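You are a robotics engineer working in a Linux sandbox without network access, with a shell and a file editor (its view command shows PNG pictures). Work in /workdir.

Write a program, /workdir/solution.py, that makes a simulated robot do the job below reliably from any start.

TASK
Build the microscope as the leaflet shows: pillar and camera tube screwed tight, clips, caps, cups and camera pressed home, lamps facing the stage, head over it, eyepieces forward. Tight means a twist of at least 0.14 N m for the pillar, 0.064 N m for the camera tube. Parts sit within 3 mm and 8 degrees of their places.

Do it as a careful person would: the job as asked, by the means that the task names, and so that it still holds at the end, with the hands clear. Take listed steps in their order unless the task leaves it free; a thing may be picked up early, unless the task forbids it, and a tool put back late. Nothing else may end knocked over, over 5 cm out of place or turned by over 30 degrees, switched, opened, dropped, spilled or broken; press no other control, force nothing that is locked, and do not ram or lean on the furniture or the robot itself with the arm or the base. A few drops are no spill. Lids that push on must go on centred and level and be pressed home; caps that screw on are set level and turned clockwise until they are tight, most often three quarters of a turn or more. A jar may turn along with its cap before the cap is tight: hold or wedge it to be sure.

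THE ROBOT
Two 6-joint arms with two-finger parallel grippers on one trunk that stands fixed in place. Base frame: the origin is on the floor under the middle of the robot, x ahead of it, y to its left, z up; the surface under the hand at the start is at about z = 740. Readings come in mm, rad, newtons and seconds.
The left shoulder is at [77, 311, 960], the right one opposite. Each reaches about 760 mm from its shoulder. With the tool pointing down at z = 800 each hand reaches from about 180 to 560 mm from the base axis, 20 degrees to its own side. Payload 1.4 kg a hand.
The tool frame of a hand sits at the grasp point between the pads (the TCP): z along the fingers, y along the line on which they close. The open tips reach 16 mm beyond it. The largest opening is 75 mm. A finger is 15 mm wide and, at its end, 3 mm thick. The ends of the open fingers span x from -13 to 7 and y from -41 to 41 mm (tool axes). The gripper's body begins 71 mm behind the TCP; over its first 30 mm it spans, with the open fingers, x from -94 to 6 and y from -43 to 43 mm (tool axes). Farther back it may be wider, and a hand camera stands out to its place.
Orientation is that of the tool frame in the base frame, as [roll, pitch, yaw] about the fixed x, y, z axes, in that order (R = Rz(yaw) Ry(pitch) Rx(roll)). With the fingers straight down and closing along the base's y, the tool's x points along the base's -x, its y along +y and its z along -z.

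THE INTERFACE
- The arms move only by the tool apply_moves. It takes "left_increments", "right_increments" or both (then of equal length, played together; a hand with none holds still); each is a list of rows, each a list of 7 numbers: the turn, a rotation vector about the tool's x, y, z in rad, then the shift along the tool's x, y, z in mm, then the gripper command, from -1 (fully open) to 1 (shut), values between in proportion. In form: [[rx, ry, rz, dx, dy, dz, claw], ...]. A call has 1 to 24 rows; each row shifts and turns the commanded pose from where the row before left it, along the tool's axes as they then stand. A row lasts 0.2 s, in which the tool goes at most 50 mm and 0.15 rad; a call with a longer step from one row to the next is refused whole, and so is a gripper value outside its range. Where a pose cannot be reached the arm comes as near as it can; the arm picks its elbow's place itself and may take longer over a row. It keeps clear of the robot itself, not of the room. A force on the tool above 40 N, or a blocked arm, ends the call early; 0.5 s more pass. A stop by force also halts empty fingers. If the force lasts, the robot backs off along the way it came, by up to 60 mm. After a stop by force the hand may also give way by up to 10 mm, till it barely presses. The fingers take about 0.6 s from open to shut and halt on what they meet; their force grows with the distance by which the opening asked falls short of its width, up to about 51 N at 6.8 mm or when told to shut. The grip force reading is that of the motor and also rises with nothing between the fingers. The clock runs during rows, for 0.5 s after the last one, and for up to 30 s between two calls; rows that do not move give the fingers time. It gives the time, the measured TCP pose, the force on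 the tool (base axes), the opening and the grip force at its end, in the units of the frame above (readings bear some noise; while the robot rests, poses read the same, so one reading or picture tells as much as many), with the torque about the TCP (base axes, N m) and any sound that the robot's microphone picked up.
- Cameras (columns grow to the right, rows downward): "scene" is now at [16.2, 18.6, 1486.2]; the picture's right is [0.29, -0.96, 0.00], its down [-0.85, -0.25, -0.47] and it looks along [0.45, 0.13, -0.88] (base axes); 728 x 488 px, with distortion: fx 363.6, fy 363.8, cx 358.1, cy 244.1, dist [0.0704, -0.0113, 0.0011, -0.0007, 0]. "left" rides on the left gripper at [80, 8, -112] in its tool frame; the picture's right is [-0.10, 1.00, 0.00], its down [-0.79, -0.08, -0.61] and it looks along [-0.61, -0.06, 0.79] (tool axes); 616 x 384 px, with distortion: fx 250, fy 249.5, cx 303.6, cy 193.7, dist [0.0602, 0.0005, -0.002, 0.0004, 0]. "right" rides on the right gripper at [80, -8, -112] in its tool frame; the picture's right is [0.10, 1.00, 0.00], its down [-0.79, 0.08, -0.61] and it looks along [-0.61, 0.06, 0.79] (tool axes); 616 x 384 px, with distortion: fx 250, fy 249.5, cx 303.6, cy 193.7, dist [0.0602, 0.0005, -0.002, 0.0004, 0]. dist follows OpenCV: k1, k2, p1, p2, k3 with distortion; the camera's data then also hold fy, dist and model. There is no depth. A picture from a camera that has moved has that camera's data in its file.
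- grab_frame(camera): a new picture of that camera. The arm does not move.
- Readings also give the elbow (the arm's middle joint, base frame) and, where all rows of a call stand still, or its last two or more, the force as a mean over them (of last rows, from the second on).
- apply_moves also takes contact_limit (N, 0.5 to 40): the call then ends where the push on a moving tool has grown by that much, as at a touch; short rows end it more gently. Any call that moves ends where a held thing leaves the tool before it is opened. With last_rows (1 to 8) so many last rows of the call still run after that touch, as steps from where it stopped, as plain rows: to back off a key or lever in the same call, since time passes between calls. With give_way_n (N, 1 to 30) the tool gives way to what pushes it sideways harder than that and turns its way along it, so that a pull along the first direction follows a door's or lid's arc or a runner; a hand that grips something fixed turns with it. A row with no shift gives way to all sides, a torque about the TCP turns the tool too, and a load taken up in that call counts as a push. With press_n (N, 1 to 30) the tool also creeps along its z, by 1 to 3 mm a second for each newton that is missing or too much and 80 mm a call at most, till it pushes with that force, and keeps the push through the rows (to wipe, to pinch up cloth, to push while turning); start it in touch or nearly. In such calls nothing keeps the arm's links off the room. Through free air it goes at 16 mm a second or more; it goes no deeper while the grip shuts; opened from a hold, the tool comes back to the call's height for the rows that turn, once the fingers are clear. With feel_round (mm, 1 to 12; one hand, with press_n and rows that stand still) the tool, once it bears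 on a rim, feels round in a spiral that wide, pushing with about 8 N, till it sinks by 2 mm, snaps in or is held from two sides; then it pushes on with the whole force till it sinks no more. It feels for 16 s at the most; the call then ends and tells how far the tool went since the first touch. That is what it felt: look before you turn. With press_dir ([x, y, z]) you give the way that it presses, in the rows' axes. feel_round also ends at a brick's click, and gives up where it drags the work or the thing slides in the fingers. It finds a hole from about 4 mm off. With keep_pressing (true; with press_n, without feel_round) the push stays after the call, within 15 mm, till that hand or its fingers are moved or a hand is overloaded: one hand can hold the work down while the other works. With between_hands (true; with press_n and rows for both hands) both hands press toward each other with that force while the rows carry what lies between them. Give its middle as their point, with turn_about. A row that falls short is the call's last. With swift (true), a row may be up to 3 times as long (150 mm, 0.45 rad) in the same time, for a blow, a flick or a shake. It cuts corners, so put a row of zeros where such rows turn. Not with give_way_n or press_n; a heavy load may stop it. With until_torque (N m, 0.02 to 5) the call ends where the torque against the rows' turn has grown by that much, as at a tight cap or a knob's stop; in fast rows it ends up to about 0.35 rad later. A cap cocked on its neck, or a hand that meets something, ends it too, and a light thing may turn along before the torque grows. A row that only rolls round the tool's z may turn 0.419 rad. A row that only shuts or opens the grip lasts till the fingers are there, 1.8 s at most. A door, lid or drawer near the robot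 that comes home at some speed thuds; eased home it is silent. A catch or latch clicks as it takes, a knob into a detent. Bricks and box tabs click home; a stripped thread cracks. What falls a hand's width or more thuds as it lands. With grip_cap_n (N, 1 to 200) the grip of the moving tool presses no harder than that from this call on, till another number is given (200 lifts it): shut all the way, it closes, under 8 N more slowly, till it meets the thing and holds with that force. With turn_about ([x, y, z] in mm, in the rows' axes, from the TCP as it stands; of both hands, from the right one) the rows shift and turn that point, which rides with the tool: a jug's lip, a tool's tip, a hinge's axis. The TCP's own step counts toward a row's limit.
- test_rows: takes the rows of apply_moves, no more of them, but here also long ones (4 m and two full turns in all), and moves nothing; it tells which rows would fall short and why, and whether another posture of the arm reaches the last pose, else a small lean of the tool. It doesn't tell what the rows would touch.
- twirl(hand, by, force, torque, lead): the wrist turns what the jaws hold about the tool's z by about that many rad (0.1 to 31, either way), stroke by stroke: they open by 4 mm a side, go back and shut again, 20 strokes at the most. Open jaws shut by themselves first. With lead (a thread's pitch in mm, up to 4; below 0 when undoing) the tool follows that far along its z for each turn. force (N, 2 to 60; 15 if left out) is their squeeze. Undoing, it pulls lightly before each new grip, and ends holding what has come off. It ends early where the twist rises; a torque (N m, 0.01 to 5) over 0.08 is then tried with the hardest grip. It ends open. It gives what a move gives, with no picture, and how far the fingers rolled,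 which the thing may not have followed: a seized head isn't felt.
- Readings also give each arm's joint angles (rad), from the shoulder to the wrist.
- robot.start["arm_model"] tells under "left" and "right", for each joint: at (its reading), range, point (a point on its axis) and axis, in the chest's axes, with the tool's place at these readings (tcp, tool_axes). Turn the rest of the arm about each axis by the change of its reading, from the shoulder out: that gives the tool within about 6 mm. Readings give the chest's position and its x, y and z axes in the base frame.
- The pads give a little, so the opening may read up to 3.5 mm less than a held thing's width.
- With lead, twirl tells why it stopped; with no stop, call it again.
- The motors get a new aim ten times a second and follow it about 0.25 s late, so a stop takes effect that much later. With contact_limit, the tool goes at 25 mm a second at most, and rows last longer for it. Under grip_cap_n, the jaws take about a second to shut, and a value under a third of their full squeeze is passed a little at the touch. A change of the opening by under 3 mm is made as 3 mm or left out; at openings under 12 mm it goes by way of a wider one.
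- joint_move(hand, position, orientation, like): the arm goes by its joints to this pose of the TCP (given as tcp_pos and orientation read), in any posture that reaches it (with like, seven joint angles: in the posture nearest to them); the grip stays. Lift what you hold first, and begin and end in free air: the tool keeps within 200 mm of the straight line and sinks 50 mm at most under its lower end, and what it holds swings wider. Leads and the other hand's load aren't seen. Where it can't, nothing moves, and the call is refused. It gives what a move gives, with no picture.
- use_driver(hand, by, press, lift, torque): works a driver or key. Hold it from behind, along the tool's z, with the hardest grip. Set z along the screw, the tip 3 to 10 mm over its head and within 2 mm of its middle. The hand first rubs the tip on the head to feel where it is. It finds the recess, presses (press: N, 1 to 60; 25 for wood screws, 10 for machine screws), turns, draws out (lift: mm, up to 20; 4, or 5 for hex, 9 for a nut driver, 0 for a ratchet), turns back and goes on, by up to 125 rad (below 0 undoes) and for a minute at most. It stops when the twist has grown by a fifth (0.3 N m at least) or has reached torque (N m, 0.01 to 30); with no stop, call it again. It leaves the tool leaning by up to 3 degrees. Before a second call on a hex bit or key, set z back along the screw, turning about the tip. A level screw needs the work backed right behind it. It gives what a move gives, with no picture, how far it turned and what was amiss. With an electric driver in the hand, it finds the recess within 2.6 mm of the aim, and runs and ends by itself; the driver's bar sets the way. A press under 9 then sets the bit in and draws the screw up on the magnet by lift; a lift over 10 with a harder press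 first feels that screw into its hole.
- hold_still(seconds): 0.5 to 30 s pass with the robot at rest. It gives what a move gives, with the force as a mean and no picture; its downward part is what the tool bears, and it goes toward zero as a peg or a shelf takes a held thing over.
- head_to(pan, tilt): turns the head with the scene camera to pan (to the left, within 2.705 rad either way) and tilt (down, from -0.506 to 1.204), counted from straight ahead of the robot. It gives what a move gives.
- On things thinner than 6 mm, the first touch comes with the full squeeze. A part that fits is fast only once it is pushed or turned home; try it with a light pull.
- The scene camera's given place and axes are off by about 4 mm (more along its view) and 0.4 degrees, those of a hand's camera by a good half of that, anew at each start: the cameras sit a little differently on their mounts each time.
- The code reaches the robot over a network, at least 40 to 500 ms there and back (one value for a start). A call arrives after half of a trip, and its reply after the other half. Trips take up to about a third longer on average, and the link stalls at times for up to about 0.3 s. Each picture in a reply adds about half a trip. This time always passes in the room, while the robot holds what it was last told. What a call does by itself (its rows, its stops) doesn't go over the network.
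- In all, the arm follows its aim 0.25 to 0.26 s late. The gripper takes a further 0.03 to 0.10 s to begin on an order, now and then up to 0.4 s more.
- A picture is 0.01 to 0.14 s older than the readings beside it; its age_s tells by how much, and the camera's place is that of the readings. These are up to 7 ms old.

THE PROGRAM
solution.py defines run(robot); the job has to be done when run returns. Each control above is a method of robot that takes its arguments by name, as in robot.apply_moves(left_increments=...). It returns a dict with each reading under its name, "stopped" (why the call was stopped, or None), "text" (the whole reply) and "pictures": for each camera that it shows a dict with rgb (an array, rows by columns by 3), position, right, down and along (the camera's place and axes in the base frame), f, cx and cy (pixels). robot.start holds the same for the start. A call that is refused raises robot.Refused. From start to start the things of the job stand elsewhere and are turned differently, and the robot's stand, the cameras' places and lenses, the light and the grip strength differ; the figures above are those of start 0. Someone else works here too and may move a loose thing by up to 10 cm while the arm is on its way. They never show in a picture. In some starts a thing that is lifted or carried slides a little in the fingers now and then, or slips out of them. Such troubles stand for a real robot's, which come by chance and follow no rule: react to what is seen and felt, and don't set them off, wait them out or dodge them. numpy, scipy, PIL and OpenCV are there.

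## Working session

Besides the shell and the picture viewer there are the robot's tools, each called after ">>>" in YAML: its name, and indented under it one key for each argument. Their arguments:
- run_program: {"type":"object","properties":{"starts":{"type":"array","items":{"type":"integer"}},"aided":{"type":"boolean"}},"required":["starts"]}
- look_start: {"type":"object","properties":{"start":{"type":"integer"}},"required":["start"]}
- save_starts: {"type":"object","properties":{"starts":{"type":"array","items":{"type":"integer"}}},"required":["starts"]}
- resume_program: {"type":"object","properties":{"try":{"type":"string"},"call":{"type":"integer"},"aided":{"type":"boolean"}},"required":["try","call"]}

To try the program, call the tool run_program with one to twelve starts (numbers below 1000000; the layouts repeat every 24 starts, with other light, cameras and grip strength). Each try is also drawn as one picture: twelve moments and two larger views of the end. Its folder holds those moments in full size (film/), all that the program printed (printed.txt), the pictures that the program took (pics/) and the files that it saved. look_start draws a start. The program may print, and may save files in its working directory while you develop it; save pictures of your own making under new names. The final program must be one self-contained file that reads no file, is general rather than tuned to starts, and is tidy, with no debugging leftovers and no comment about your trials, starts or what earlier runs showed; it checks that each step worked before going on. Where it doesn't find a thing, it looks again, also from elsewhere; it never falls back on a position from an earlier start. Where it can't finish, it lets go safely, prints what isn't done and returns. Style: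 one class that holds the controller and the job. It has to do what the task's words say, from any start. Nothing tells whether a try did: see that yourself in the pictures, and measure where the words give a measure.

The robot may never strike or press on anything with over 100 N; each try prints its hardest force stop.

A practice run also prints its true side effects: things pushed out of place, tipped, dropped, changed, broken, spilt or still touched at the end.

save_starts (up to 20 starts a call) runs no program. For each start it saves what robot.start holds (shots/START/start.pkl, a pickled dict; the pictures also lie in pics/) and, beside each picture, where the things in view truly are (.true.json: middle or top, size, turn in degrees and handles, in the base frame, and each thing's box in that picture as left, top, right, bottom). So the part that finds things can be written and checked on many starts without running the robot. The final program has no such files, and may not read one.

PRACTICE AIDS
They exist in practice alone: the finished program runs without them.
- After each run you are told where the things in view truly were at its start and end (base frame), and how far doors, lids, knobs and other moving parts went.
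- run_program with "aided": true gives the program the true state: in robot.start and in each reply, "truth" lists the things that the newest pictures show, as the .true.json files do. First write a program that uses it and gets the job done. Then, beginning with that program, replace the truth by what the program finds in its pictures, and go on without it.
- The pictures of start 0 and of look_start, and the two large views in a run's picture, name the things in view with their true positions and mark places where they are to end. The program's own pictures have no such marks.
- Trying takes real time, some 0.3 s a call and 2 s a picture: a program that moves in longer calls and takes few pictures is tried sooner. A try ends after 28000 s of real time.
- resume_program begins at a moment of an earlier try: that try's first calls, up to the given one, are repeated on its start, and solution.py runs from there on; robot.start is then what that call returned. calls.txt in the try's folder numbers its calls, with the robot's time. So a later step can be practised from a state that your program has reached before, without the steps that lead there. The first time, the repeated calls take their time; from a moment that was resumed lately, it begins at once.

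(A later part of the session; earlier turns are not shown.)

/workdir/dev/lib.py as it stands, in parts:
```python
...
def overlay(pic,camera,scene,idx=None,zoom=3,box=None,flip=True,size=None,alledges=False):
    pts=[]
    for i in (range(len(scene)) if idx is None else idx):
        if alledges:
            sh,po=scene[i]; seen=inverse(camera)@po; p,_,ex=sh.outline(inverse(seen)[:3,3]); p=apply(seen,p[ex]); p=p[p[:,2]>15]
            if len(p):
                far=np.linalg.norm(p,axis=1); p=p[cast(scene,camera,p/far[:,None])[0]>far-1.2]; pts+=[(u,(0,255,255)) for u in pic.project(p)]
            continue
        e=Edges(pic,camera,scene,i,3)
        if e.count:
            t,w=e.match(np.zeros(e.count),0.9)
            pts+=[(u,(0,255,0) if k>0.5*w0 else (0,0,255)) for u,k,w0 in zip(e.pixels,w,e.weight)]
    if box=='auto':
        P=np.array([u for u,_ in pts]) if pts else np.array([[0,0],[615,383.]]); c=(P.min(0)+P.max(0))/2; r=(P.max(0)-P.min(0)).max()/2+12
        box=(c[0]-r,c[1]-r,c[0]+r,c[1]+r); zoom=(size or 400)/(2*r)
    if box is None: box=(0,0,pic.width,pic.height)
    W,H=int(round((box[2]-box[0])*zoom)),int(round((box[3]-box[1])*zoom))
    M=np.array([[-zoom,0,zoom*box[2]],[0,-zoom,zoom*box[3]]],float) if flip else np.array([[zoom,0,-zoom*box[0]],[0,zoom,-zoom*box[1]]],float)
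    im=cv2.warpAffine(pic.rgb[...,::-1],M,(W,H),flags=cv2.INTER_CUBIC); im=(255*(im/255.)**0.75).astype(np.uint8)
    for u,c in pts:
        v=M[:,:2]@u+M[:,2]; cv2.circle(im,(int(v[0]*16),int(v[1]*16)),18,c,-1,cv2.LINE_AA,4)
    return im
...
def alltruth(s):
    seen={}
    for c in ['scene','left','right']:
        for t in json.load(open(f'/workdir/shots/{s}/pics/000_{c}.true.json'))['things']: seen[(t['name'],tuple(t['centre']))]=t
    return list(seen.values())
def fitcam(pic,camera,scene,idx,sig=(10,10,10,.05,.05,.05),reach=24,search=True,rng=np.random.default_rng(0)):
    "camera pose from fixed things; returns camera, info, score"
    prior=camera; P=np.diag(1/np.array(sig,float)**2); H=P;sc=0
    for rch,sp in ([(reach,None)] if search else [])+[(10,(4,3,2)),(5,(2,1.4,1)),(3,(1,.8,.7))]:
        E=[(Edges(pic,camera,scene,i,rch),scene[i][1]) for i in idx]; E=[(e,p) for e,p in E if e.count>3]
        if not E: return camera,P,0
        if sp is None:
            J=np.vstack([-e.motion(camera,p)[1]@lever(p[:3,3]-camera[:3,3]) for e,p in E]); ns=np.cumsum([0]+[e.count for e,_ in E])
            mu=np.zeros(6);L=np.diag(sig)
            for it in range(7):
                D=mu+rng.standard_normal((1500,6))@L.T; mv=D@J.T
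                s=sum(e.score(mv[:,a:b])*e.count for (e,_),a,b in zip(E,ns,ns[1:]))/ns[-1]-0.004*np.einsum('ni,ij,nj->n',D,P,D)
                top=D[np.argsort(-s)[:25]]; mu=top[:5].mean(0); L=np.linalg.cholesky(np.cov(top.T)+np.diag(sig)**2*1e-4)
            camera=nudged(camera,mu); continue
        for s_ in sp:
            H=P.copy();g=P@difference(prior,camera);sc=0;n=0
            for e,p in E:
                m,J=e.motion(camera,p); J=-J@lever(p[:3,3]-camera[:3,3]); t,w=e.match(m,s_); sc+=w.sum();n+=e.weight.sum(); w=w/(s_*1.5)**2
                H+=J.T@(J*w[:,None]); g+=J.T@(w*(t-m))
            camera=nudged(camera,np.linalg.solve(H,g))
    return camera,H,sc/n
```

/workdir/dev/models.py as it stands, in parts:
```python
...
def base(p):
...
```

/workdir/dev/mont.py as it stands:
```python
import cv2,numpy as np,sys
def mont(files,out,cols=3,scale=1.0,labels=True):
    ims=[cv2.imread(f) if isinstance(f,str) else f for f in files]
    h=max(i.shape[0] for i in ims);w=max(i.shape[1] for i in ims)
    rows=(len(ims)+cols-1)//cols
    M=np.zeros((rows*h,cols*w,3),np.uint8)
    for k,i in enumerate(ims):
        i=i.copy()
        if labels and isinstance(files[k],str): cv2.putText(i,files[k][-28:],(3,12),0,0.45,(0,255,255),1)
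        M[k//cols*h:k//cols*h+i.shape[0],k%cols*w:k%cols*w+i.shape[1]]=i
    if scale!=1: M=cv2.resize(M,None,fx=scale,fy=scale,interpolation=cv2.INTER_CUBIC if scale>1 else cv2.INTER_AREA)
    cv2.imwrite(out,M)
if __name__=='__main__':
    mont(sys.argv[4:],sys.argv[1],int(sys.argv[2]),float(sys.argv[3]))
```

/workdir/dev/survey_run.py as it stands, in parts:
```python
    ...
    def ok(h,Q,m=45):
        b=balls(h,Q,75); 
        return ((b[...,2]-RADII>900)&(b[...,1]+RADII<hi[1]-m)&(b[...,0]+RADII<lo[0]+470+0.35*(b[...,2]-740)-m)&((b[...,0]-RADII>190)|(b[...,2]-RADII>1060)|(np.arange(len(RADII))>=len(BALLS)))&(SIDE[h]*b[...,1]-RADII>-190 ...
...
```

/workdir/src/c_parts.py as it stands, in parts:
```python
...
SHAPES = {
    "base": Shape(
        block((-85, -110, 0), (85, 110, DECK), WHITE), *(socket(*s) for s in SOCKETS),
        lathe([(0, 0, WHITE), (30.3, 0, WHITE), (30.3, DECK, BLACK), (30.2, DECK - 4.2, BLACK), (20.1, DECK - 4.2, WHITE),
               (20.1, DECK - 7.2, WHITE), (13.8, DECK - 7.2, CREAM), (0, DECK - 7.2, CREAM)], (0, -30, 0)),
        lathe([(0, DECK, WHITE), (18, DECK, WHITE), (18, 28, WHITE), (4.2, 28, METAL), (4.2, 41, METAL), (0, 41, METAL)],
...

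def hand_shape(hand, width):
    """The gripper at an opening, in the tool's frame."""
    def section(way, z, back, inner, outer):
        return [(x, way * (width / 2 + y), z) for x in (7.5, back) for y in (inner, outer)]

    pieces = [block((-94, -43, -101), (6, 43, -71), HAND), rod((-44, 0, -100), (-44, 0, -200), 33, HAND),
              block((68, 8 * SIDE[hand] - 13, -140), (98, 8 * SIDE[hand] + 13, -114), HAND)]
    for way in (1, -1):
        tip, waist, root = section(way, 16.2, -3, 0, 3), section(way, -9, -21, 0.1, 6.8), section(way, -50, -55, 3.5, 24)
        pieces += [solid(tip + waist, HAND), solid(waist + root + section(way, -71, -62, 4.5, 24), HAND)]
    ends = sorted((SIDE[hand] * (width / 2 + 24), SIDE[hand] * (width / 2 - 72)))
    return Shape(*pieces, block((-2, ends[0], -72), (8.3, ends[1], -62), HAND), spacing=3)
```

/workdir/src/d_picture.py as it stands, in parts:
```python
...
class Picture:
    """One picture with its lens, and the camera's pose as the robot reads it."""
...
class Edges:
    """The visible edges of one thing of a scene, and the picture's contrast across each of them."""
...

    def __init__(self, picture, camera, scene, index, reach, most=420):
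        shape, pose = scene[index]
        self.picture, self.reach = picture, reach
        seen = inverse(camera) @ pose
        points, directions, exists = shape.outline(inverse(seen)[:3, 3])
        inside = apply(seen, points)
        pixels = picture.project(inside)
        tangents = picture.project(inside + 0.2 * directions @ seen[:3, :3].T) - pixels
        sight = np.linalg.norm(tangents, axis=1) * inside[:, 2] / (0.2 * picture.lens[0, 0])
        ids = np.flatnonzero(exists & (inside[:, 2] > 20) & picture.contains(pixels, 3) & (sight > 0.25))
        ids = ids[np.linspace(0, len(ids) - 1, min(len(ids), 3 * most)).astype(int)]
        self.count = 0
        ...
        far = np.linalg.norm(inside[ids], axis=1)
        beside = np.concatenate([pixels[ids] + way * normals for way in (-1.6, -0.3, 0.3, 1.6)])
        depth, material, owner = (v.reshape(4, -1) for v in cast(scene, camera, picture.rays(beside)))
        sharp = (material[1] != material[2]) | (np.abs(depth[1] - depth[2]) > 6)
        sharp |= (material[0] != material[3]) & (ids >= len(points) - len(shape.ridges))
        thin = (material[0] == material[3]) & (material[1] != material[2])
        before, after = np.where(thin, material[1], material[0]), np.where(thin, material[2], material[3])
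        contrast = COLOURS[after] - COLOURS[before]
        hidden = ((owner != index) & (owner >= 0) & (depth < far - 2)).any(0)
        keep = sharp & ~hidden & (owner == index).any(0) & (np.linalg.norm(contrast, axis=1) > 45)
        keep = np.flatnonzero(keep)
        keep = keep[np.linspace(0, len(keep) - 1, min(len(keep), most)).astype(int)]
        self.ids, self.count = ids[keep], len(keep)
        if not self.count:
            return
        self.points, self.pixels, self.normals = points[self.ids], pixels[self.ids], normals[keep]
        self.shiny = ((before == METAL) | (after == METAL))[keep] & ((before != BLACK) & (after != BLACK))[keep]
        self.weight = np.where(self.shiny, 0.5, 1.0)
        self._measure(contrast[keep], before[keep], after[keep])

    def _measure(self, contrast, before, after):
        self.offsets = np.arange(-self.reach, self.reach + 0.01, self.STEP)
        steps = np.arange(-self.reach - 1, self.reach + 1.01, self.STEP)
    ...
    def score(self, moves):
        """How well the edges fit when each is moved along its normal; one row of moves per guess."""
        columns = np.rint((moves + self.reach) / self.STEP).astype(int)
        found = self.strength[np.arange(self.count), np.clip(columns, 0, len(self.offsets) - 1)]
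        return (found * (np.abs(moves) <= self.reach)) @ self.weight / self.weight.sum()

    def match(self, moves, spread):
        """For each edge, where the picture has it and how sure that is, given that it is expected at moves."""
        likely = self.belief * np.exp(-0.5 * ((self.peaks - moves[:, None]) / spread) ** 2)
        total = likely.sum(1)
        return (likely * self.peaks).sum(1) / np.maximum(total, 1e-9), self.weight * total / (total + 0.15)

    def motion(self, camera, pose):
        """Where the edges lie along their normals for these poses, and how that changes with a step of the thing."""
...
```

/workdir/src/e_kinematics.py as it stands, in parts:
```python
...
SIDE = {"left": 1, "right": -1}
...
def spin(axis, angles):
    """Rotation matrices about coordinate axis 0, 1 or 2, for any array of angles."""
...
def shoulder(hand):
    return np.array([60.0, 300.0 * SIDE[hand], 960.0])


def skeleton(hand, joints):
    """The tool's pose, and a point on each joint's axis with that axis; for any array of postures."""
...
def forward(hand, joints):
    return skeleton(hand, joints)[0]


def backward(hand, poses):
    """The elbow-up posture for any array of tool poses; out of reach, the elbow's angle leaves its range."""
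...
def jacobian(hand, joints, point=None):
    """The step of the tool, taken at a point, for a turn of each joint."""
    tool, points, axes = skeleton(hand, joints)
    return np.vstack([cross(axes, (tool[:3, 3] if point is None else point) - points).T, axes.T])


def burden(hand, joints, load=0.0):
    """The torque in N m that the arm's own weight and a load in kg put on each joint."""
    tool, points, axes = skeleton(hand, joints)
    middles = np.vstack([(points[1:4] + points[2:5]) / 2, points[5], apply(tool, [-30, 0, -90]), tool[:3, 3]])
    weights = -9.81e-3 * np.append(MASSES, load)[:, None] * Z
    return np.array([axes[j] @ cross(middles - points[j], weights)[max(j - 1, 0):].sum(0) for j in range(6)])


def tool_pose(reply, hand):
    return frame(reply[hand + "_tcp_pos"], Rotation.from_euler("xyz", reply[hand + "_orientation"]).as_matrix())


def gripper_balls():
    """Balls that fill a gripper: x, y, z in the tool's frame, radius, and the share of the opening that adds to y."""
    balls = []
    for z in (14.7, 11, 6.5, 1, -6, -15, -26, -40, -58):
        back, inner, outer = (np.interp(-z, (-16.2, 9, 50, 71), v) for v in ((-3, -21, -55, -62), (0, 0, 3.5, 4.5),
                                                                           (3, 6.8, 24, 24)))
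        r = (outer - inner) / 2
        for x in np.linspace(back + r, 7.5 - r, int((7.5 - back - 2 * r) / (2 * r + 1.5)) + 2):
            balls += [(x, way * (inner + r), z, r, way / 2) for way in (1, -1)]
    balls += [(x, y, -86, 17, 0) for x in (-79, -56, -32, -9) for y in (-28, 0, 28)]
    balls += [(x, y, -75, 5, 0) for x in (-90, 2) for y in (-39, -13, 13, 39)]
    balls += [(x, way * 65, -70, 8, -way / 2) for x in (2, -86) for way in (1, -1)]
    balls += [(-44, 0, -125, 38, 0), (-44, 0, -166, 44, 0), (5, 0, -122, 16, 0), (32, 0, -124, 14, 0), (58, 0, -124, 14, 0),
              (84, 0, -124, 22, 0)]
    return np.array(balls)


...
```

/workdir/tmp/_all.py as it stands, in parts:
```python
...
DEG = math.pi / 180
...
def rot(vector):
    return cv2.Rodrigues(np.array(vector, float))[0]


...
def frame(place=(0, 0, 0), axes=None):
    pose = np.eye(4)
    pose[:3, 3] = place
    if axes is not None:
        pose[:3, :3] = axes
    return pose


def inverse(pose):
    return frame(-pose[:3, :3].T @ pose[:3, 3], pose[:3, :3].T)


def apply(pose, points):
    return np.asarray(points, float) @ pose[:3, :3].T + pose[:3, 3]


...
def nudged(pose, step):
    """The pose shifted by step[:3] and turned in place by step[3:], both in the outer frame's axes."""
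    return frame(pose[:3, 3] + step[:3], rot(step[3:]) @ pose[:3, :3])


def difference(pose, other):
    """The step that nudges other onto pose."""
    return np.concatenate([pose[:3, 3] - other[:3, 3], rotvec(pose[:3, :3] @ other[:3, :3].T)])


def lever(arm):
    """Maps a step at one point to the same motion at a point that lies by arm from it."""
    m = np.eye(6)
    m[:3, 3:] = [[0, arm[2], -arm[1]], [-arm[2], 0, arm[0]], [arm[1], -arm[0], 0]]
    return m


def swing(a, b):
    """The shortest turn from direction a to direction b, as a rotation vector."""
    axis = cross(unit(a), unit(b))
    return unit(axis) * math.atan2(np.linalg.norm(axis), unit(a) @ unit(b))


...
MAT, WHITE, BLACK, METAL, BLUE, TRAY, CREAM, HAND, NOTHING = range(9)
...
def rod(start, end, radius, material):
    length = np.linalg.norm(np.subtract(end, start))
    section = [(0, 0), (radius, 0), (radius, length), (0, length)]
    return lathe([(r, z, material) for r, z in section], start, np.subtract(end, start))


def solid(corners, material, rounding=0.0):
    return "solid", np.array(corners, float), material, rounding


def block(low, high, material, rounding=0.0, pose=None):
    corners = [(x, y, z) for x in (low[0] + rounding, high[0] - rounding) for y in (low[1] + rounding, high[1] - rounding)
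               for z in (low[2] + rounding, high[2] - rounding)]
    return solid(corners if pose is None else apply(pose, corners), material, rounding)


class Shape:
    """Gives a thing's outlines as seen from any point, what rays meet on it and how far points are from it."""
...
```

```bash
cd /workdir && python - <<'E'
s=open('src/c_parts.py').read()
i=s.index('def hand_shape')
s=s[:i]+'''def finger(way):
    tip, waist, root, foot = ([(x, way * y, z) for x in (7.5, back) for y in (inner, outer)]
                              for z, back, inner, outer in FINGER_SECTIONS)
    return Shape(solid(tip + waist, HAND), solid(waist + root + foot, HAND), spacing=2)


FINGER_SECTIONS = [(16.2, -3, 0, 3), (-9, -21, 0.1, 6.8), (-50, -55, 3.5, 24), (-71, -62, 4.5, 24)]
FINGERS = {way: finger(way) for way in (1, -1)}
GRIPPER = Shape(block((-94, -52, -101), (6, 52, -71), NOTHING), block((-2, -64, -72), (9, 64, -59), NOTHING),
                rod((-44, 0, -100), (-44, 0, -200), 38, NOTHING), block((-10, -14, -140), (98, 14, -127), NOTHING), spacing=50)
LINKS = [Shape(rod((0, 0, -45), (0, 0, length + 45), 52, NOTHING), spacing=50) for length in (264, 252, 74)]
TRUNK = Shape(block((-200, -405, 815), (157, 405, 897), NOTHING), rod((0, 0, 897), (0, 0, 1400), 35, NOTHING),
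              *(rod((60, y, 897), (60, y, 1000), 55, NOTHING) for y in (300, -300)), spacing=50)


'''
open('src/c_parts.py','w').write(s)
s=open('src/e_kinematics.py').read()
s=s.replace('''        back, inner, outer = (np.interp(-z, (-16.2, 9, 50, 71), v) for v in ((-3, -21, -55, -62), (0, 0, 3.5, 4.5),
                                                                           (3, 6.8, 24, 24)))
''','''        back, inner, outer = (np.interp(z, sections[0], values) for values in sections[1:])
''').replace('''    balls = []
''','''    balls, sections = [], np.array(FINGER_SECTIONS[::-1]).T
''')
open('src/e_kinematics.py','w').write(s)
s=open('src/d_picture.py').read()
s=s.replace('''    def __init__(self, picture, camera, scene, index, reach, most=420):
        shape, pose = scene[index]
        self.picture, self.reach = picture, reach
''','''    def __init__(self, picture, camera, scene, index, most=360):
        shape, pose = scene[index]
        self.picture = picture
''')
s=s.replace('''        hidden = ((owner != index) & (owner >= 0) & (depth < far - 2)).any(0)
''','''        hidden = ((owner != index) & (owner >= 0) & ((depth < far - 2) | (material == NOTHING))).any(0)
''')
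s=s.replace('''        self.ids, self.count = ids[keep], len(keep)
        if not self.count:
            return
        self.points, self.pixels, self.normals = points[self.ids], pixels[self.ids], normals[keep]
''','''        self.ids, self.count = ids[keep], len(keep)
        self.points, self.pixels, self.normals = points[self.ids], pixels[self.ids], normals[keep]
''')
s=s.replace('''        self._measure(contrast[keep], before[keep], after[keep])

    def _measure(self, contrast, before, after):
        self.offsets =''','''        self.contrast, self.before, self.after = contrast[keep], before[keep], after[keep]

    def measure(self, reach):
        """Samples the picture across each edge, so many pixels to both sides."""
        self.reach, contrast, before, after = reach, self.contrast, self.before, self.after
        self.offsets =''')
s=s.rstrip('\n')+'''


def search(edges, slopes, prior):
    """The step, drawn from a wide prior, under which the edges fit best."""
    random, root = np.random.default_rng(0), np.linalg.cholesky(prior)
    middle, scatter, best = np.zeros(6), np.eye(6), np.zeros((1, 6))
    for _ in range(8):
        guesses = np.vstack([best, middle + random.standard_normal((700, 6)) @ scatter.T])
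        merit = edges.score(guesses @ (slopes @ root).T) - 0.004 * (guesses ** 2).sum(1)
        best = guesses[np.argsort(-merit)[:24]]
        middle, scatter = best[:5].mean(0), np.linalg.cholesky(np.cov(best.T) + 2e-4 * np.eye(6))
    return root @ best[0]


def align(picture, camera, scene, index, prior):
    """Fits a thing's edges, given the covariance of its pose against the camera.

    Gives the step to where it is seen, the information in the picture about that step with its gradient,
    and the share of its edges that were found; None if too little of it is in view."""
    shape, start = scene[index]
    scene, step, stiff = list(scene), np.zeros(6), np.linalg.inv(prior)
    edges = Edges(picture, camera, scene, index)
    if edges.count < 14:
        return None
    slopes = edges.motion(camera, start)[1]
    doubt = math.sqrt(np.percentile(((slopes @ prior) * slopes).sum(1), 85))
    if doubt > 1.7:
        edges.measure(min(round(3 * doubt) + 2, 45))
        step = search(edges, slopes, prior)
    for spreads in ([(2.5, 1.8, 1.3)] if doubt > 4 else []) + [(1.6, 1.2, 0.9, 0.8)]:
        if step.any():
            scene[index] = shape, nudged(start, step)
            edges = Edges(picture, camera, scene, index)
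            if edges.count < 14:
                return None
        edges.measure(round(3 * spreads[0]))
        for width in spreads:
            moves, slopes = edges.motion(camera, nudged(start, step))
            found, weight = edges.match(moves, width)
            information = slopes.T @ (slopes * weight[:, None]) / width ** 2
            gradient = slopes.T @ (weight * (found - moves)) / width ** 2 + information @ step
            step = np.linalg.solve(stiff + information, gradient)
    return step, information, gradient, weight.sum() / edges.weight.sum()


'''
open('src/d_picture.py','w').write(s)
E
cat > src/f_belief.py <<'E'
# ---------------------------------------------------------------- what is known of the arms and the things

OFFSET, FLEX, PLAY, FOOT, MOUNT = slice(0, 6), slice(6, 12), slice(12, 18), slice(18, 24), slice(24, 30)
PLAY_SPREAD = np.array([1.5, 1.2, 1.5, 2.5, 2.5, 2.5]) * 1e-3
ARM_SPREAD = np.concatenate([[0.02, 0.02, 0.02, 0.05, 0.03, 0.03], [0, 0.002, 0.003, 0.008, 0.008, 0], PLAY_SPREAD,
                             [14, 14, 10, 0.004, 0.004, 0.004], [1.8, 1.8, 2.2, 0.004, 0.004, 0.004]])
SCENE_SPREAD = np.array([4, 4, 7, 0.008, 0.008, 0.008])
FIRST = {"left": 0, "right": 30, "scene": 60, "things": 66}


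def both(axes):
    return np.kron(np.eye(2), axes[:3, :3])


def doubt(shift, turn):
    """The covariance of a step with these deviations in mm and degrees, one number or three for each."""
    return np.diag(np.concatenate([np.broadcast_to(shift, 3), np.broadcast_to(turn, 3) * DEG]) ** 2)


class Thing:
    """A part or a fixture. Its pose counts from its holder: the room (None), a hand's name or another thing."""

    def __init__(self, kind, pose):
        self.kind, self.shape, self.pose, self.holder = kind, SHAPES[kind], pose, None
        self.seat, self.misses = None, 0


class Belief:
    """One Kalman filter over the errors of the arms and the cameras and the poses of all things."""

    def __init__(self):
        self.things, self.errors = [], np.zeros(FIRST["things"])
        self.covariance = np.diag(np.concatenate([ARM_SPREAD, ARM_SPREAD, SCENE_SPREAD]) ** 2)
        self.read, self.width = {}, {}

    def span(self, owner, part=slice(0, 6)):
        first = FIRST[owner] if isinstance(owner, str) else FIRST["things"] + 6 * self.things.index(owner)
        return slice(first + part.start, first + part.stop)

    def take_reading(self, hand, joints, width):
        """An arm's play changes as it moves, so what was learnt of it fades."""
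        kept = math.exp(-np.linalg.norm(joints - self.read.get(hand, joints)) / 0.35)
        span = self.span(hand, PLAY)
        self.errors[span] *= kept
        self.covariance[span] *= kept
        self.covariance[:, span] *= kept
        self.covariance[span, span] += (1 - kept ** 2) * np.diag(PLAY_SPREAD ** 2)
        self.read[hand], self.width[hand] = joints, width

    def held(self, hand):
        return next((thing for thing in self.things if thing.holder == hand), None)

    def torques(self, hand, read):
        return burden(hand, read, WEIGHTS.get(getattr(self.held(hand), "kind", None), 0))

    def bend(self, hand, read):
        """What has to be added to an arm's readings to get its true joint angles."""
        offset, flex, play = (self.errors[self.span(hand, part)] for part in (OFFSET, FLEX, PLAY))
        return offset + flex * self.torques(hand, read) + play

    def posture(self, hand):
        return self.read[hand] + self.bend(hand, self.read[hand])

    def foot(self, hand):
        """Takes an arm's nominal frame to the room's."""
        return nudged(frame(shoulder(hand)), self.errors[self.span(hand, FOOT)]) @ frame(-shoulder(hand))

    def locate(self, owner):
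        """The pose of a hand's tool or of a thing, and its step for a step of each of the filter's unknowns."""
        slopes = np.zeros((6, len(self.covariance)))
        if owner is None:
            return np.eye(4), slopes
        if isinstance(owner, str):
            joints, foot = self.posture(owner), self.foot(owner)
            pose, moves = foot @ forward(owner, joints), both(foot) @ jacobian(owner, joints)
            slopes[:, self.span(owner, OFFSET)] = slopes[:, self.span(owner, PLAY)] = moves
            slopes[:, self.span(owner, FLEX)] = moves * self.torques(owner, self.read[owner])
            slopes[:, self.span(owner, FOOT)] = lever(pose[:3, 3] - shoulder(owner))
            return pose, slopes
        holder, slopes = self.locate(owner.holder)
        pose = holder @ owner.pose
        slopes = lever(pose[:3, 3] - holder[:3, 3]) @ slopes
        slopes[:, self.span(owner)] += both(pose)
        return pose, slopes

    def pose(self, owner):
        if owner is None:
            return np.eye(4)
        if isinstance(owner, str):
            return self.foot(owner) @ forward(owner, self.posture(owner))
        return self.pose(owner.holder) @ owner.pose

    def camera(self, name, picture):
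        if name == "scene":
            pose, slopes, span = picture.read, np.zeros((6, len(self.covariance))), self.span(name)
        else:
            tool, slopes = self.locate(name)
            pose, span = tool @ inverse(forward(name, self.read[name])) @ picture.read, self.span(name, MOUNT)
            slopes = lever(pose[:3, 3] - tool[:3, 3]) @ slopes
        slopes[:, span] += both(pose)
        return pose @ nudged(np.eye(4), self.errors[span]), slopes

    def add(self, kind, pose, covariance):
        """A new thing; the covariance is that of a step of its middle, in the room's axes."""
        thing = Thing(kind, pose)
        self.things.append(thing)
        self.covariance = np.pad(self.covariance, (0, 6))
        self.loosen(thing, covariance)
        return thing

    def forget(self, thing):
        kept = np.delete(np.arange(len(self.covariance)), self.span(thing))
        self.covariance = self.covariance[np.ix_(kept, kept)]
        self.things.remove(thing)

    def loosen(self, thing, covariance, axes=np.eye(3), about=None):
        """Allows that a thing has moved against its holder, by a step at one of its points in the given axes."""
        own = lever(-(thing.shape.middle if about is None else about)) @ both(self.pose(thing)[:3, :3].T @ axes)
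        self.covariance[self.span(thing), self.span(thing)] += own @ covariance @ own.T

    def hand_over(self, thing, holder):
        """From now on a thing rides with another holder."""
        (pose, slopes), (base, base_slopes), span = self.locate(thing), self.locate(holder), self.span(thing)
        change = np.eye(len(self.covariance))
        change[span] = both(pose).T @ (slopes - lever(pose[:3, 3] - base[:3, 3]) @ base_slopes)
        self.covariance = change @ self.covariance @ change.T
        thing.holder, thing.pose = holder, inverse(base) @ pose

    def update(self, slopes, information, gradient, floor):
        """Takes in evidence on the step that slopes stand for, which is never better than floor."""
        shared = self.covariance @ slopes.T
        gain = shared @ np.linalg.inv(np.eye(len(slopes)) + information @ (slopes @ shared + floor))
        change = gain @ gradient
        self.covariance -= gain @ information @ shared.T
        self.covariance = (self.covariance + self.covariance.T) / 2
        self.errors += change[:FIRST["things"]]
        for thing in self.things:
            thing.pose = thing.pose @ nudged(np.eye(4), change[self.span(thing)])

    def constrain(self, slopes, wanted, deviation):
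        """Takes in that the steps which slopes stand for have these values."""
        information = np.diag(1 / np.broadcast_to(deviation, len(slopes)) ** 2)
        self.update(slopes, information, information @ wanted, 0)

    def between(self, thing, other, point):
        """The slopes of a thing's step against another thing or a hand, taken at a point of the room."""
        (a, slopes), (b, other_slopes) = self.locate(thing), self.locate(other)
        return lever(point - a[:3, 3]) @ slopes - lever(point - b[:3, 3]) @ other_slopes

    def scene(self):
        """The shapes and poses of all things, then of the four fingers, then of the rest of the robot."""
        fingers, rest = [], [(TRUNK, np.eye(4))]
        for hand in SIDE:
            tool, joints = self.pose(hand), apply(self.foot(hand), skeleton(hand, self.posture(hand))[1])
            fingers += [(FINGERS[way], tool @ frame(way * self.width[hand] / 2 * Y)) for way in (1, -1)]
            rest += [(link, frame(a, rot(swing(Z, b - a)))) for link, a, b in zip(LINKS, joints[1:], joints[2:])]
            rest.append((GRIPPER, tool))
        return [(thing.shape, self.pose(thing)) for thing in self.things] + fingers + rest

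    def observe(self, name, picture, thing, least=0.42, extra=None):
        """Fits a thing, or with thing = 0 or 1 a finger of the camera's hand, and learns from it if it fits.

        Gives the share of its edges that were found, or None if it is out of sight. With extra, the thing may have
        moved by a step of that covariance, and nothing is learnt: the share comes with the step that was seen."""
        scene, (camera, camera_slopes) = self.scene(), self.camera(name, picture)
        if isinstance(thing, Thing):
            index, (pose, slopes) = self.things.index(thing), self.locate(thing)
        else:
            index, (tool, slopes) = len(self.things) + 2 * list(SIDE).index(name) + thing, self.locate(name)
            pose = scene[index][1]
            slopes = lever(pose[:3, 3] - tool[:3, 3]) @ slopes
        shape = scene[index][0]
        slopes = slopes - lever(pose[:3, 3] - camera[:3, 3]) @ camera_slopes
        sight = apply(pose, shape.middle) - camera[:3, 3]
        blur = 0.2 + 0.12 * np.linalg.norm(sight) / picture.lens[0, 0]
        floor = doubt(blur, blur / shape.radius / DEG)
        floor[:3, :3] += np.outer(sight, sight) * (blur / shape.radius) ** 2
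        to_origin = lever(-pose[:3, :3] @ shape.middle)
        floor = to_origin @ floor @ to_origin.T
        prior = slopes @ self.covariance @ slopes.T + floor + (0 if extra is None else to_origin @ extra @ to_origin.T)
        fit = align(picture, camera, scene, index, prior)
        if fit is None:
            return None
        step, information, gradient, share = fit
        if extra is not None:
            return share, lever(pose[:3, :3] @ shape.middle) @ step
        if step @ np.linalg.solve(prior, step) > 40:
            return 0.0
        if share > least:
            self.update(slopes, information, gradient, floor)
        return share


E
python - <<'E'
s=open('/workdir/src/c_parts.py').read()
s=s.replace('''def finger(way):''','''WEIGHTS = {"head": 0.35, "pillar": 0.15, "arm": 0.15}


def finger(way):''').replace("}\n\n\nWEIGHTS","}\nWEIGHTS")
open('/workdir/src/c_parts.py','w').write(s)
s=open('/workdir/dev/lib.py').read()
s=s.replace("e=Edges(pic,camera,scene,i,3)\n        if e.count:\n","e=Edges(pic,camera,scene,i)\n        if e.count:\n            e.measure(3)\n")
s=s[:s.index('def fitcam')]+'''
NAMES={'microscope base':'base','blue filter':'filter','stage plate':'plate','spot lamp':'lamp','spacer sleeve':'sleeve','focus arm':'arm','microscope head':'head','eyepiece':'eyepiece','stage clip':'clip','pillar':'pillar','pillar cap':'cap','camera tube':'tube','microscope camera':'camera','eye cup':'cup'}
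def true_things(s,T=None):
    "kind, pose, exact"
    out=[]
    for t in T or alltruth(s%24):
        k=NAMES.get(t['name'])
        if k is None: continue
        R=spin(2,t['yaw']*DEG); exact=t['tilt'] in (0,90)
        if t['tilt']>45:
            R=R@{'clip':spin(2,math.pi/2)@spin(1,-math.pi/2),'lamp':spin(2,math.pi/2)@spin(1,math.pi/2),'head':spin(0,t['tilt']*DEG) if t['tilt']<80 else spin(1,math.pi/2)}.get(k,spin(1,math.pi/2))
        out.append((k,frame(np.array(t['centre'])-R@SHAPES[k].middle,R),exact))
        if k in('plate','pillar') and T is None: out.append(('wide tray' if k=='plate' else 'small tray',frame([*t['centre'][:2],740],spin(2,t['yaw']*DEG)),True))
    return out
def feed(B,r):
    for h in SIDE: B.take_reading(h,backward(h,tool_pose(r,h)),r[h+'_width'])
def surveys(): return {int(f.split('start')[1]):f for f in sorted(glob.glob('/workdir/runs/01[01]_start*'))}
'''
open('/workdir/dev/lib.py','w').write(s)
E
cat > dev/t16.py <<'E'
from lib import *
out={}; AR=[]
for s,f in surveys().items():
    if len(sys.argv)>1 and str(s) not in sys.argv[1:]: continue
    L=[e for e in pickle.load(open(f+'/log.pkl','rb')) if 'pic' in e]; B=Belief(); feed(B,L[0]['r']); t0=time.time(); TT=true_things(s)
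    for k,p,ex in TT:
        B.add(k,p,doubt((3,3,0.05),(0.02,0.02,1)) if k=='base' else doubt((3,3,0.5),(0.3,0.3,2)) if 'tray' in k else doubt((3,3,0.7),(1,1,4)) if ex else doubt((4,4,4),(10,10,8)))
    sh={}; inn=[]; cams=[]
    for i,e in enumerate(L):
        feed(B,e['r']); pic=Picture(e['pic']); c=e['cam']; C0=B.camera(c,pic)[0]
        if c!='scene':
            for k in (0,1): sh.setdefault('finger',[]).append(B.observe(c,pic,k))
        for t in sorted(B.things,key=lambda t:(t.kind!='base','tray' in t.kind,-t.shape.radius)):
            r=B.observe(c,pic,t)
            if r is not None: sh.setdefault(t.kind,[]).append(r)
        C=B.camera(c,pic)[0]; d=difference(C,C0); p=C[:3,3]+300*C[:3,2]; inn.append(np.linalg.norm((lever(p-C[:3,3])@d)[:3])); cams.append(C)
    err=np.array([apply(B.pose(t),t.shape.middle)-apply(p,t.shape.middle) for t,(k,p,ex) in zip(B.things,TT)]); ok=np.array([ex and 'tray' not in k for k,p,ex in TT])
    P=np.array([apply(p,SHAPES[k].middle) for k,p,ex in TT]); A=np.zeros((ok.sum(),2,3)); A[:,0,0]=A[:,1,1]=1; A[:,0,2]=-P[ok,1]; A[:,1,2]=P[ok,0]-450; x=np.linalg.lstsq(A.reshape(-1,3),err[ok,:2].ravel(),rcond=None)[0]; res=err[ok].copy(); res[:,:2]-=A@x
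    print(s,'%.0fs'%(time.time()-t0),'innov',np.array(inn).round(1),'\n  gauge',x*[1,1,57],'rms',np.sqrt((res**2).mean(0)),'worst',[k for (k,p,e),o in zip(TT,ok) if o][np.linalg.norm(res,axis=1).argmax()],np.linalg.norm(res,axis=1).max().round(1))
    if len(sys.argv)>1: print({k:np.percentile([x for x in v if x is not None],[10,50]).round(2).tolist() for k,v in sh.items()})
    AR+=[B.errors[:30],B.errors[30:60]]; out[s]=dict(cams=cams,things=[(t.kind,B.pose(t)) for t in B.things],errors=B.errors)
AR=np.array(AR); sc=np.r_[[1e3]*18,1,1,1,1e3,1e3,1e3,1,1,1,1e3,1e3,1e3]
for n,a in (('left',AR[::2]),('right',AR[1::2])): print(n,'mean',(a.mean(0)*sc).round(1),'\n sd',(a.std(0)*sc).round(1))
if len(sys.argv)==1: pickle.dump(out,open('tmp/surveyfit.pkl','wb'))
E
python dev/t16.py 2 5
```

```text
2 2s innov [ 3.3 26.6  1.8  2.8  2.3  2.   1.9  3.2  3.2 12.6  2.1  3.6  5.4  0.7  2.8  2.4  1.5  0.5] 
  gauge [ 0.2  -0.22  0.01] rms [0.77 1.42 0.52] worst sleeve 2.5
{'base': [0.69, 0.8], 'arm': [0.67, 0.72], 'pillar': [0.43, 0.74], 'head': [0.63, 0.75], 'lamp': [0.68, 0.75], 'sleeve': [0.82, 0.86], 'camera': [0.73, 0.83], 'plate': [0.61, 0.8], 'eyepiece': [0.69, 0.73], 'tube': [0.72, 0.77], 'clip': [0.53, 0.63], 'filter': [0.83, 0.84], 'cap': [0.74, 0.86], 'wide tray': [0.65, 0.72], 'small tray': [0.72, 0.77], 'finger': [0.7, 0.79]}
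5 2s innov [ 3.3 10.1  3.9  3.4  1.   1.5  6.4  3.   1.7 14.7  2.5  1.3  4.4  0.9  3.4  2.3  3.7  1.3] 
  gauge [-1.02 -1.14  0.21] rms [0.84 1.9  0.45] worst camera 3.3
{'base': [0.77, 0.83], 'arm': [0.72, 0.79], 'pillar': [0.49, 0.66], 'head': [0.57, 0.74], 'lamp': [0.6, 0.71], 'sleeve': [0.84, 0.86], 'camera': [0.74, 0.82], 'plate': [0.63, 0.74], 'eyepiece': [0.71, 0.8], 'tube': [0.79, 0.79], 'clip': [0.46, 0.58], 'filter': [0.83, 0.84], 'cap': [0.86, 0.86], 'wide tray': [0.62, 0.77], 'small tray': [0.77, 0.79], 'finger': [0.74, 0.78]}
left mean [ 13.4  -2.7  -6.8 -61.9  23.7 -16.6   0.    0.4   0.1   9.6  -0.1   0.    0.    0.    0.    0.   -0.   -0.  -17.6   0.1  -0.6   2.5  -6.8  -0.1   1.   -1.1  -2.1   3.3  -4.9   3. ] 
 sd [ 0.3  6.7  8.4 23.9 19.8 30.7  0.   0.2  0.9  2.8  8.7  0.   0.   0.   0.   0.   0.   0.   3.8  2.7  0.5  2.1  0.6  0.2  0.4  0.9  0.5  0.9  1.3  1. ]
right mean [  4.   -0.3  13.6 -19.    8.6 -10.    0.    0.8   1.1   6.7   1.9   0.   -0.    0.   -0.   -0.    0.   -0.   -0.1  -1.7   4.8  -0.8  -7.8   0.2   0.6  -0.7  -2.7  -2.2   3.4  -3.6] 
 sd [ 1.4  3.4  1.  39.6  8.4  6.   0.   0.2  0.5  1.2  5.1  0.   0.   0.   0.   0.   0.   0.  10.   0.6  0.6  1.3  2.1  0.1  0.1  1.3  0.2  1.2  2.3  1.9]
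```

```bash
cd /workdir && ls && ls src dev && wc -l src/*.py
```

```text
dev
pics
runs
shots
solution.py
src
start0
tmp
dev:
__pycache__
ba.py
crops.py
ctl.py
geo.py
lib.py
models.py
mont.py
survey_run.py
t1.py
t10.py
t11.py
t12.py
t13.py
t14.py
t15.py
t16.py
t2.py
t3.py
t4.py
t5.py
t6.py
t7.py
t8.py
t9.py
v.py

src:
a_geometry.py
b_shapes.py
c_parts.py
d_picture.py
e_kinematics.py
f_belief.py
   97 src/a_geometry.py
  172 src/b_shapes.py
   94 src/c_parts.py
  185 src/d_picture.py
  125 src/e_kinematics.py
  193 src/f_belief.py
  866 total
```

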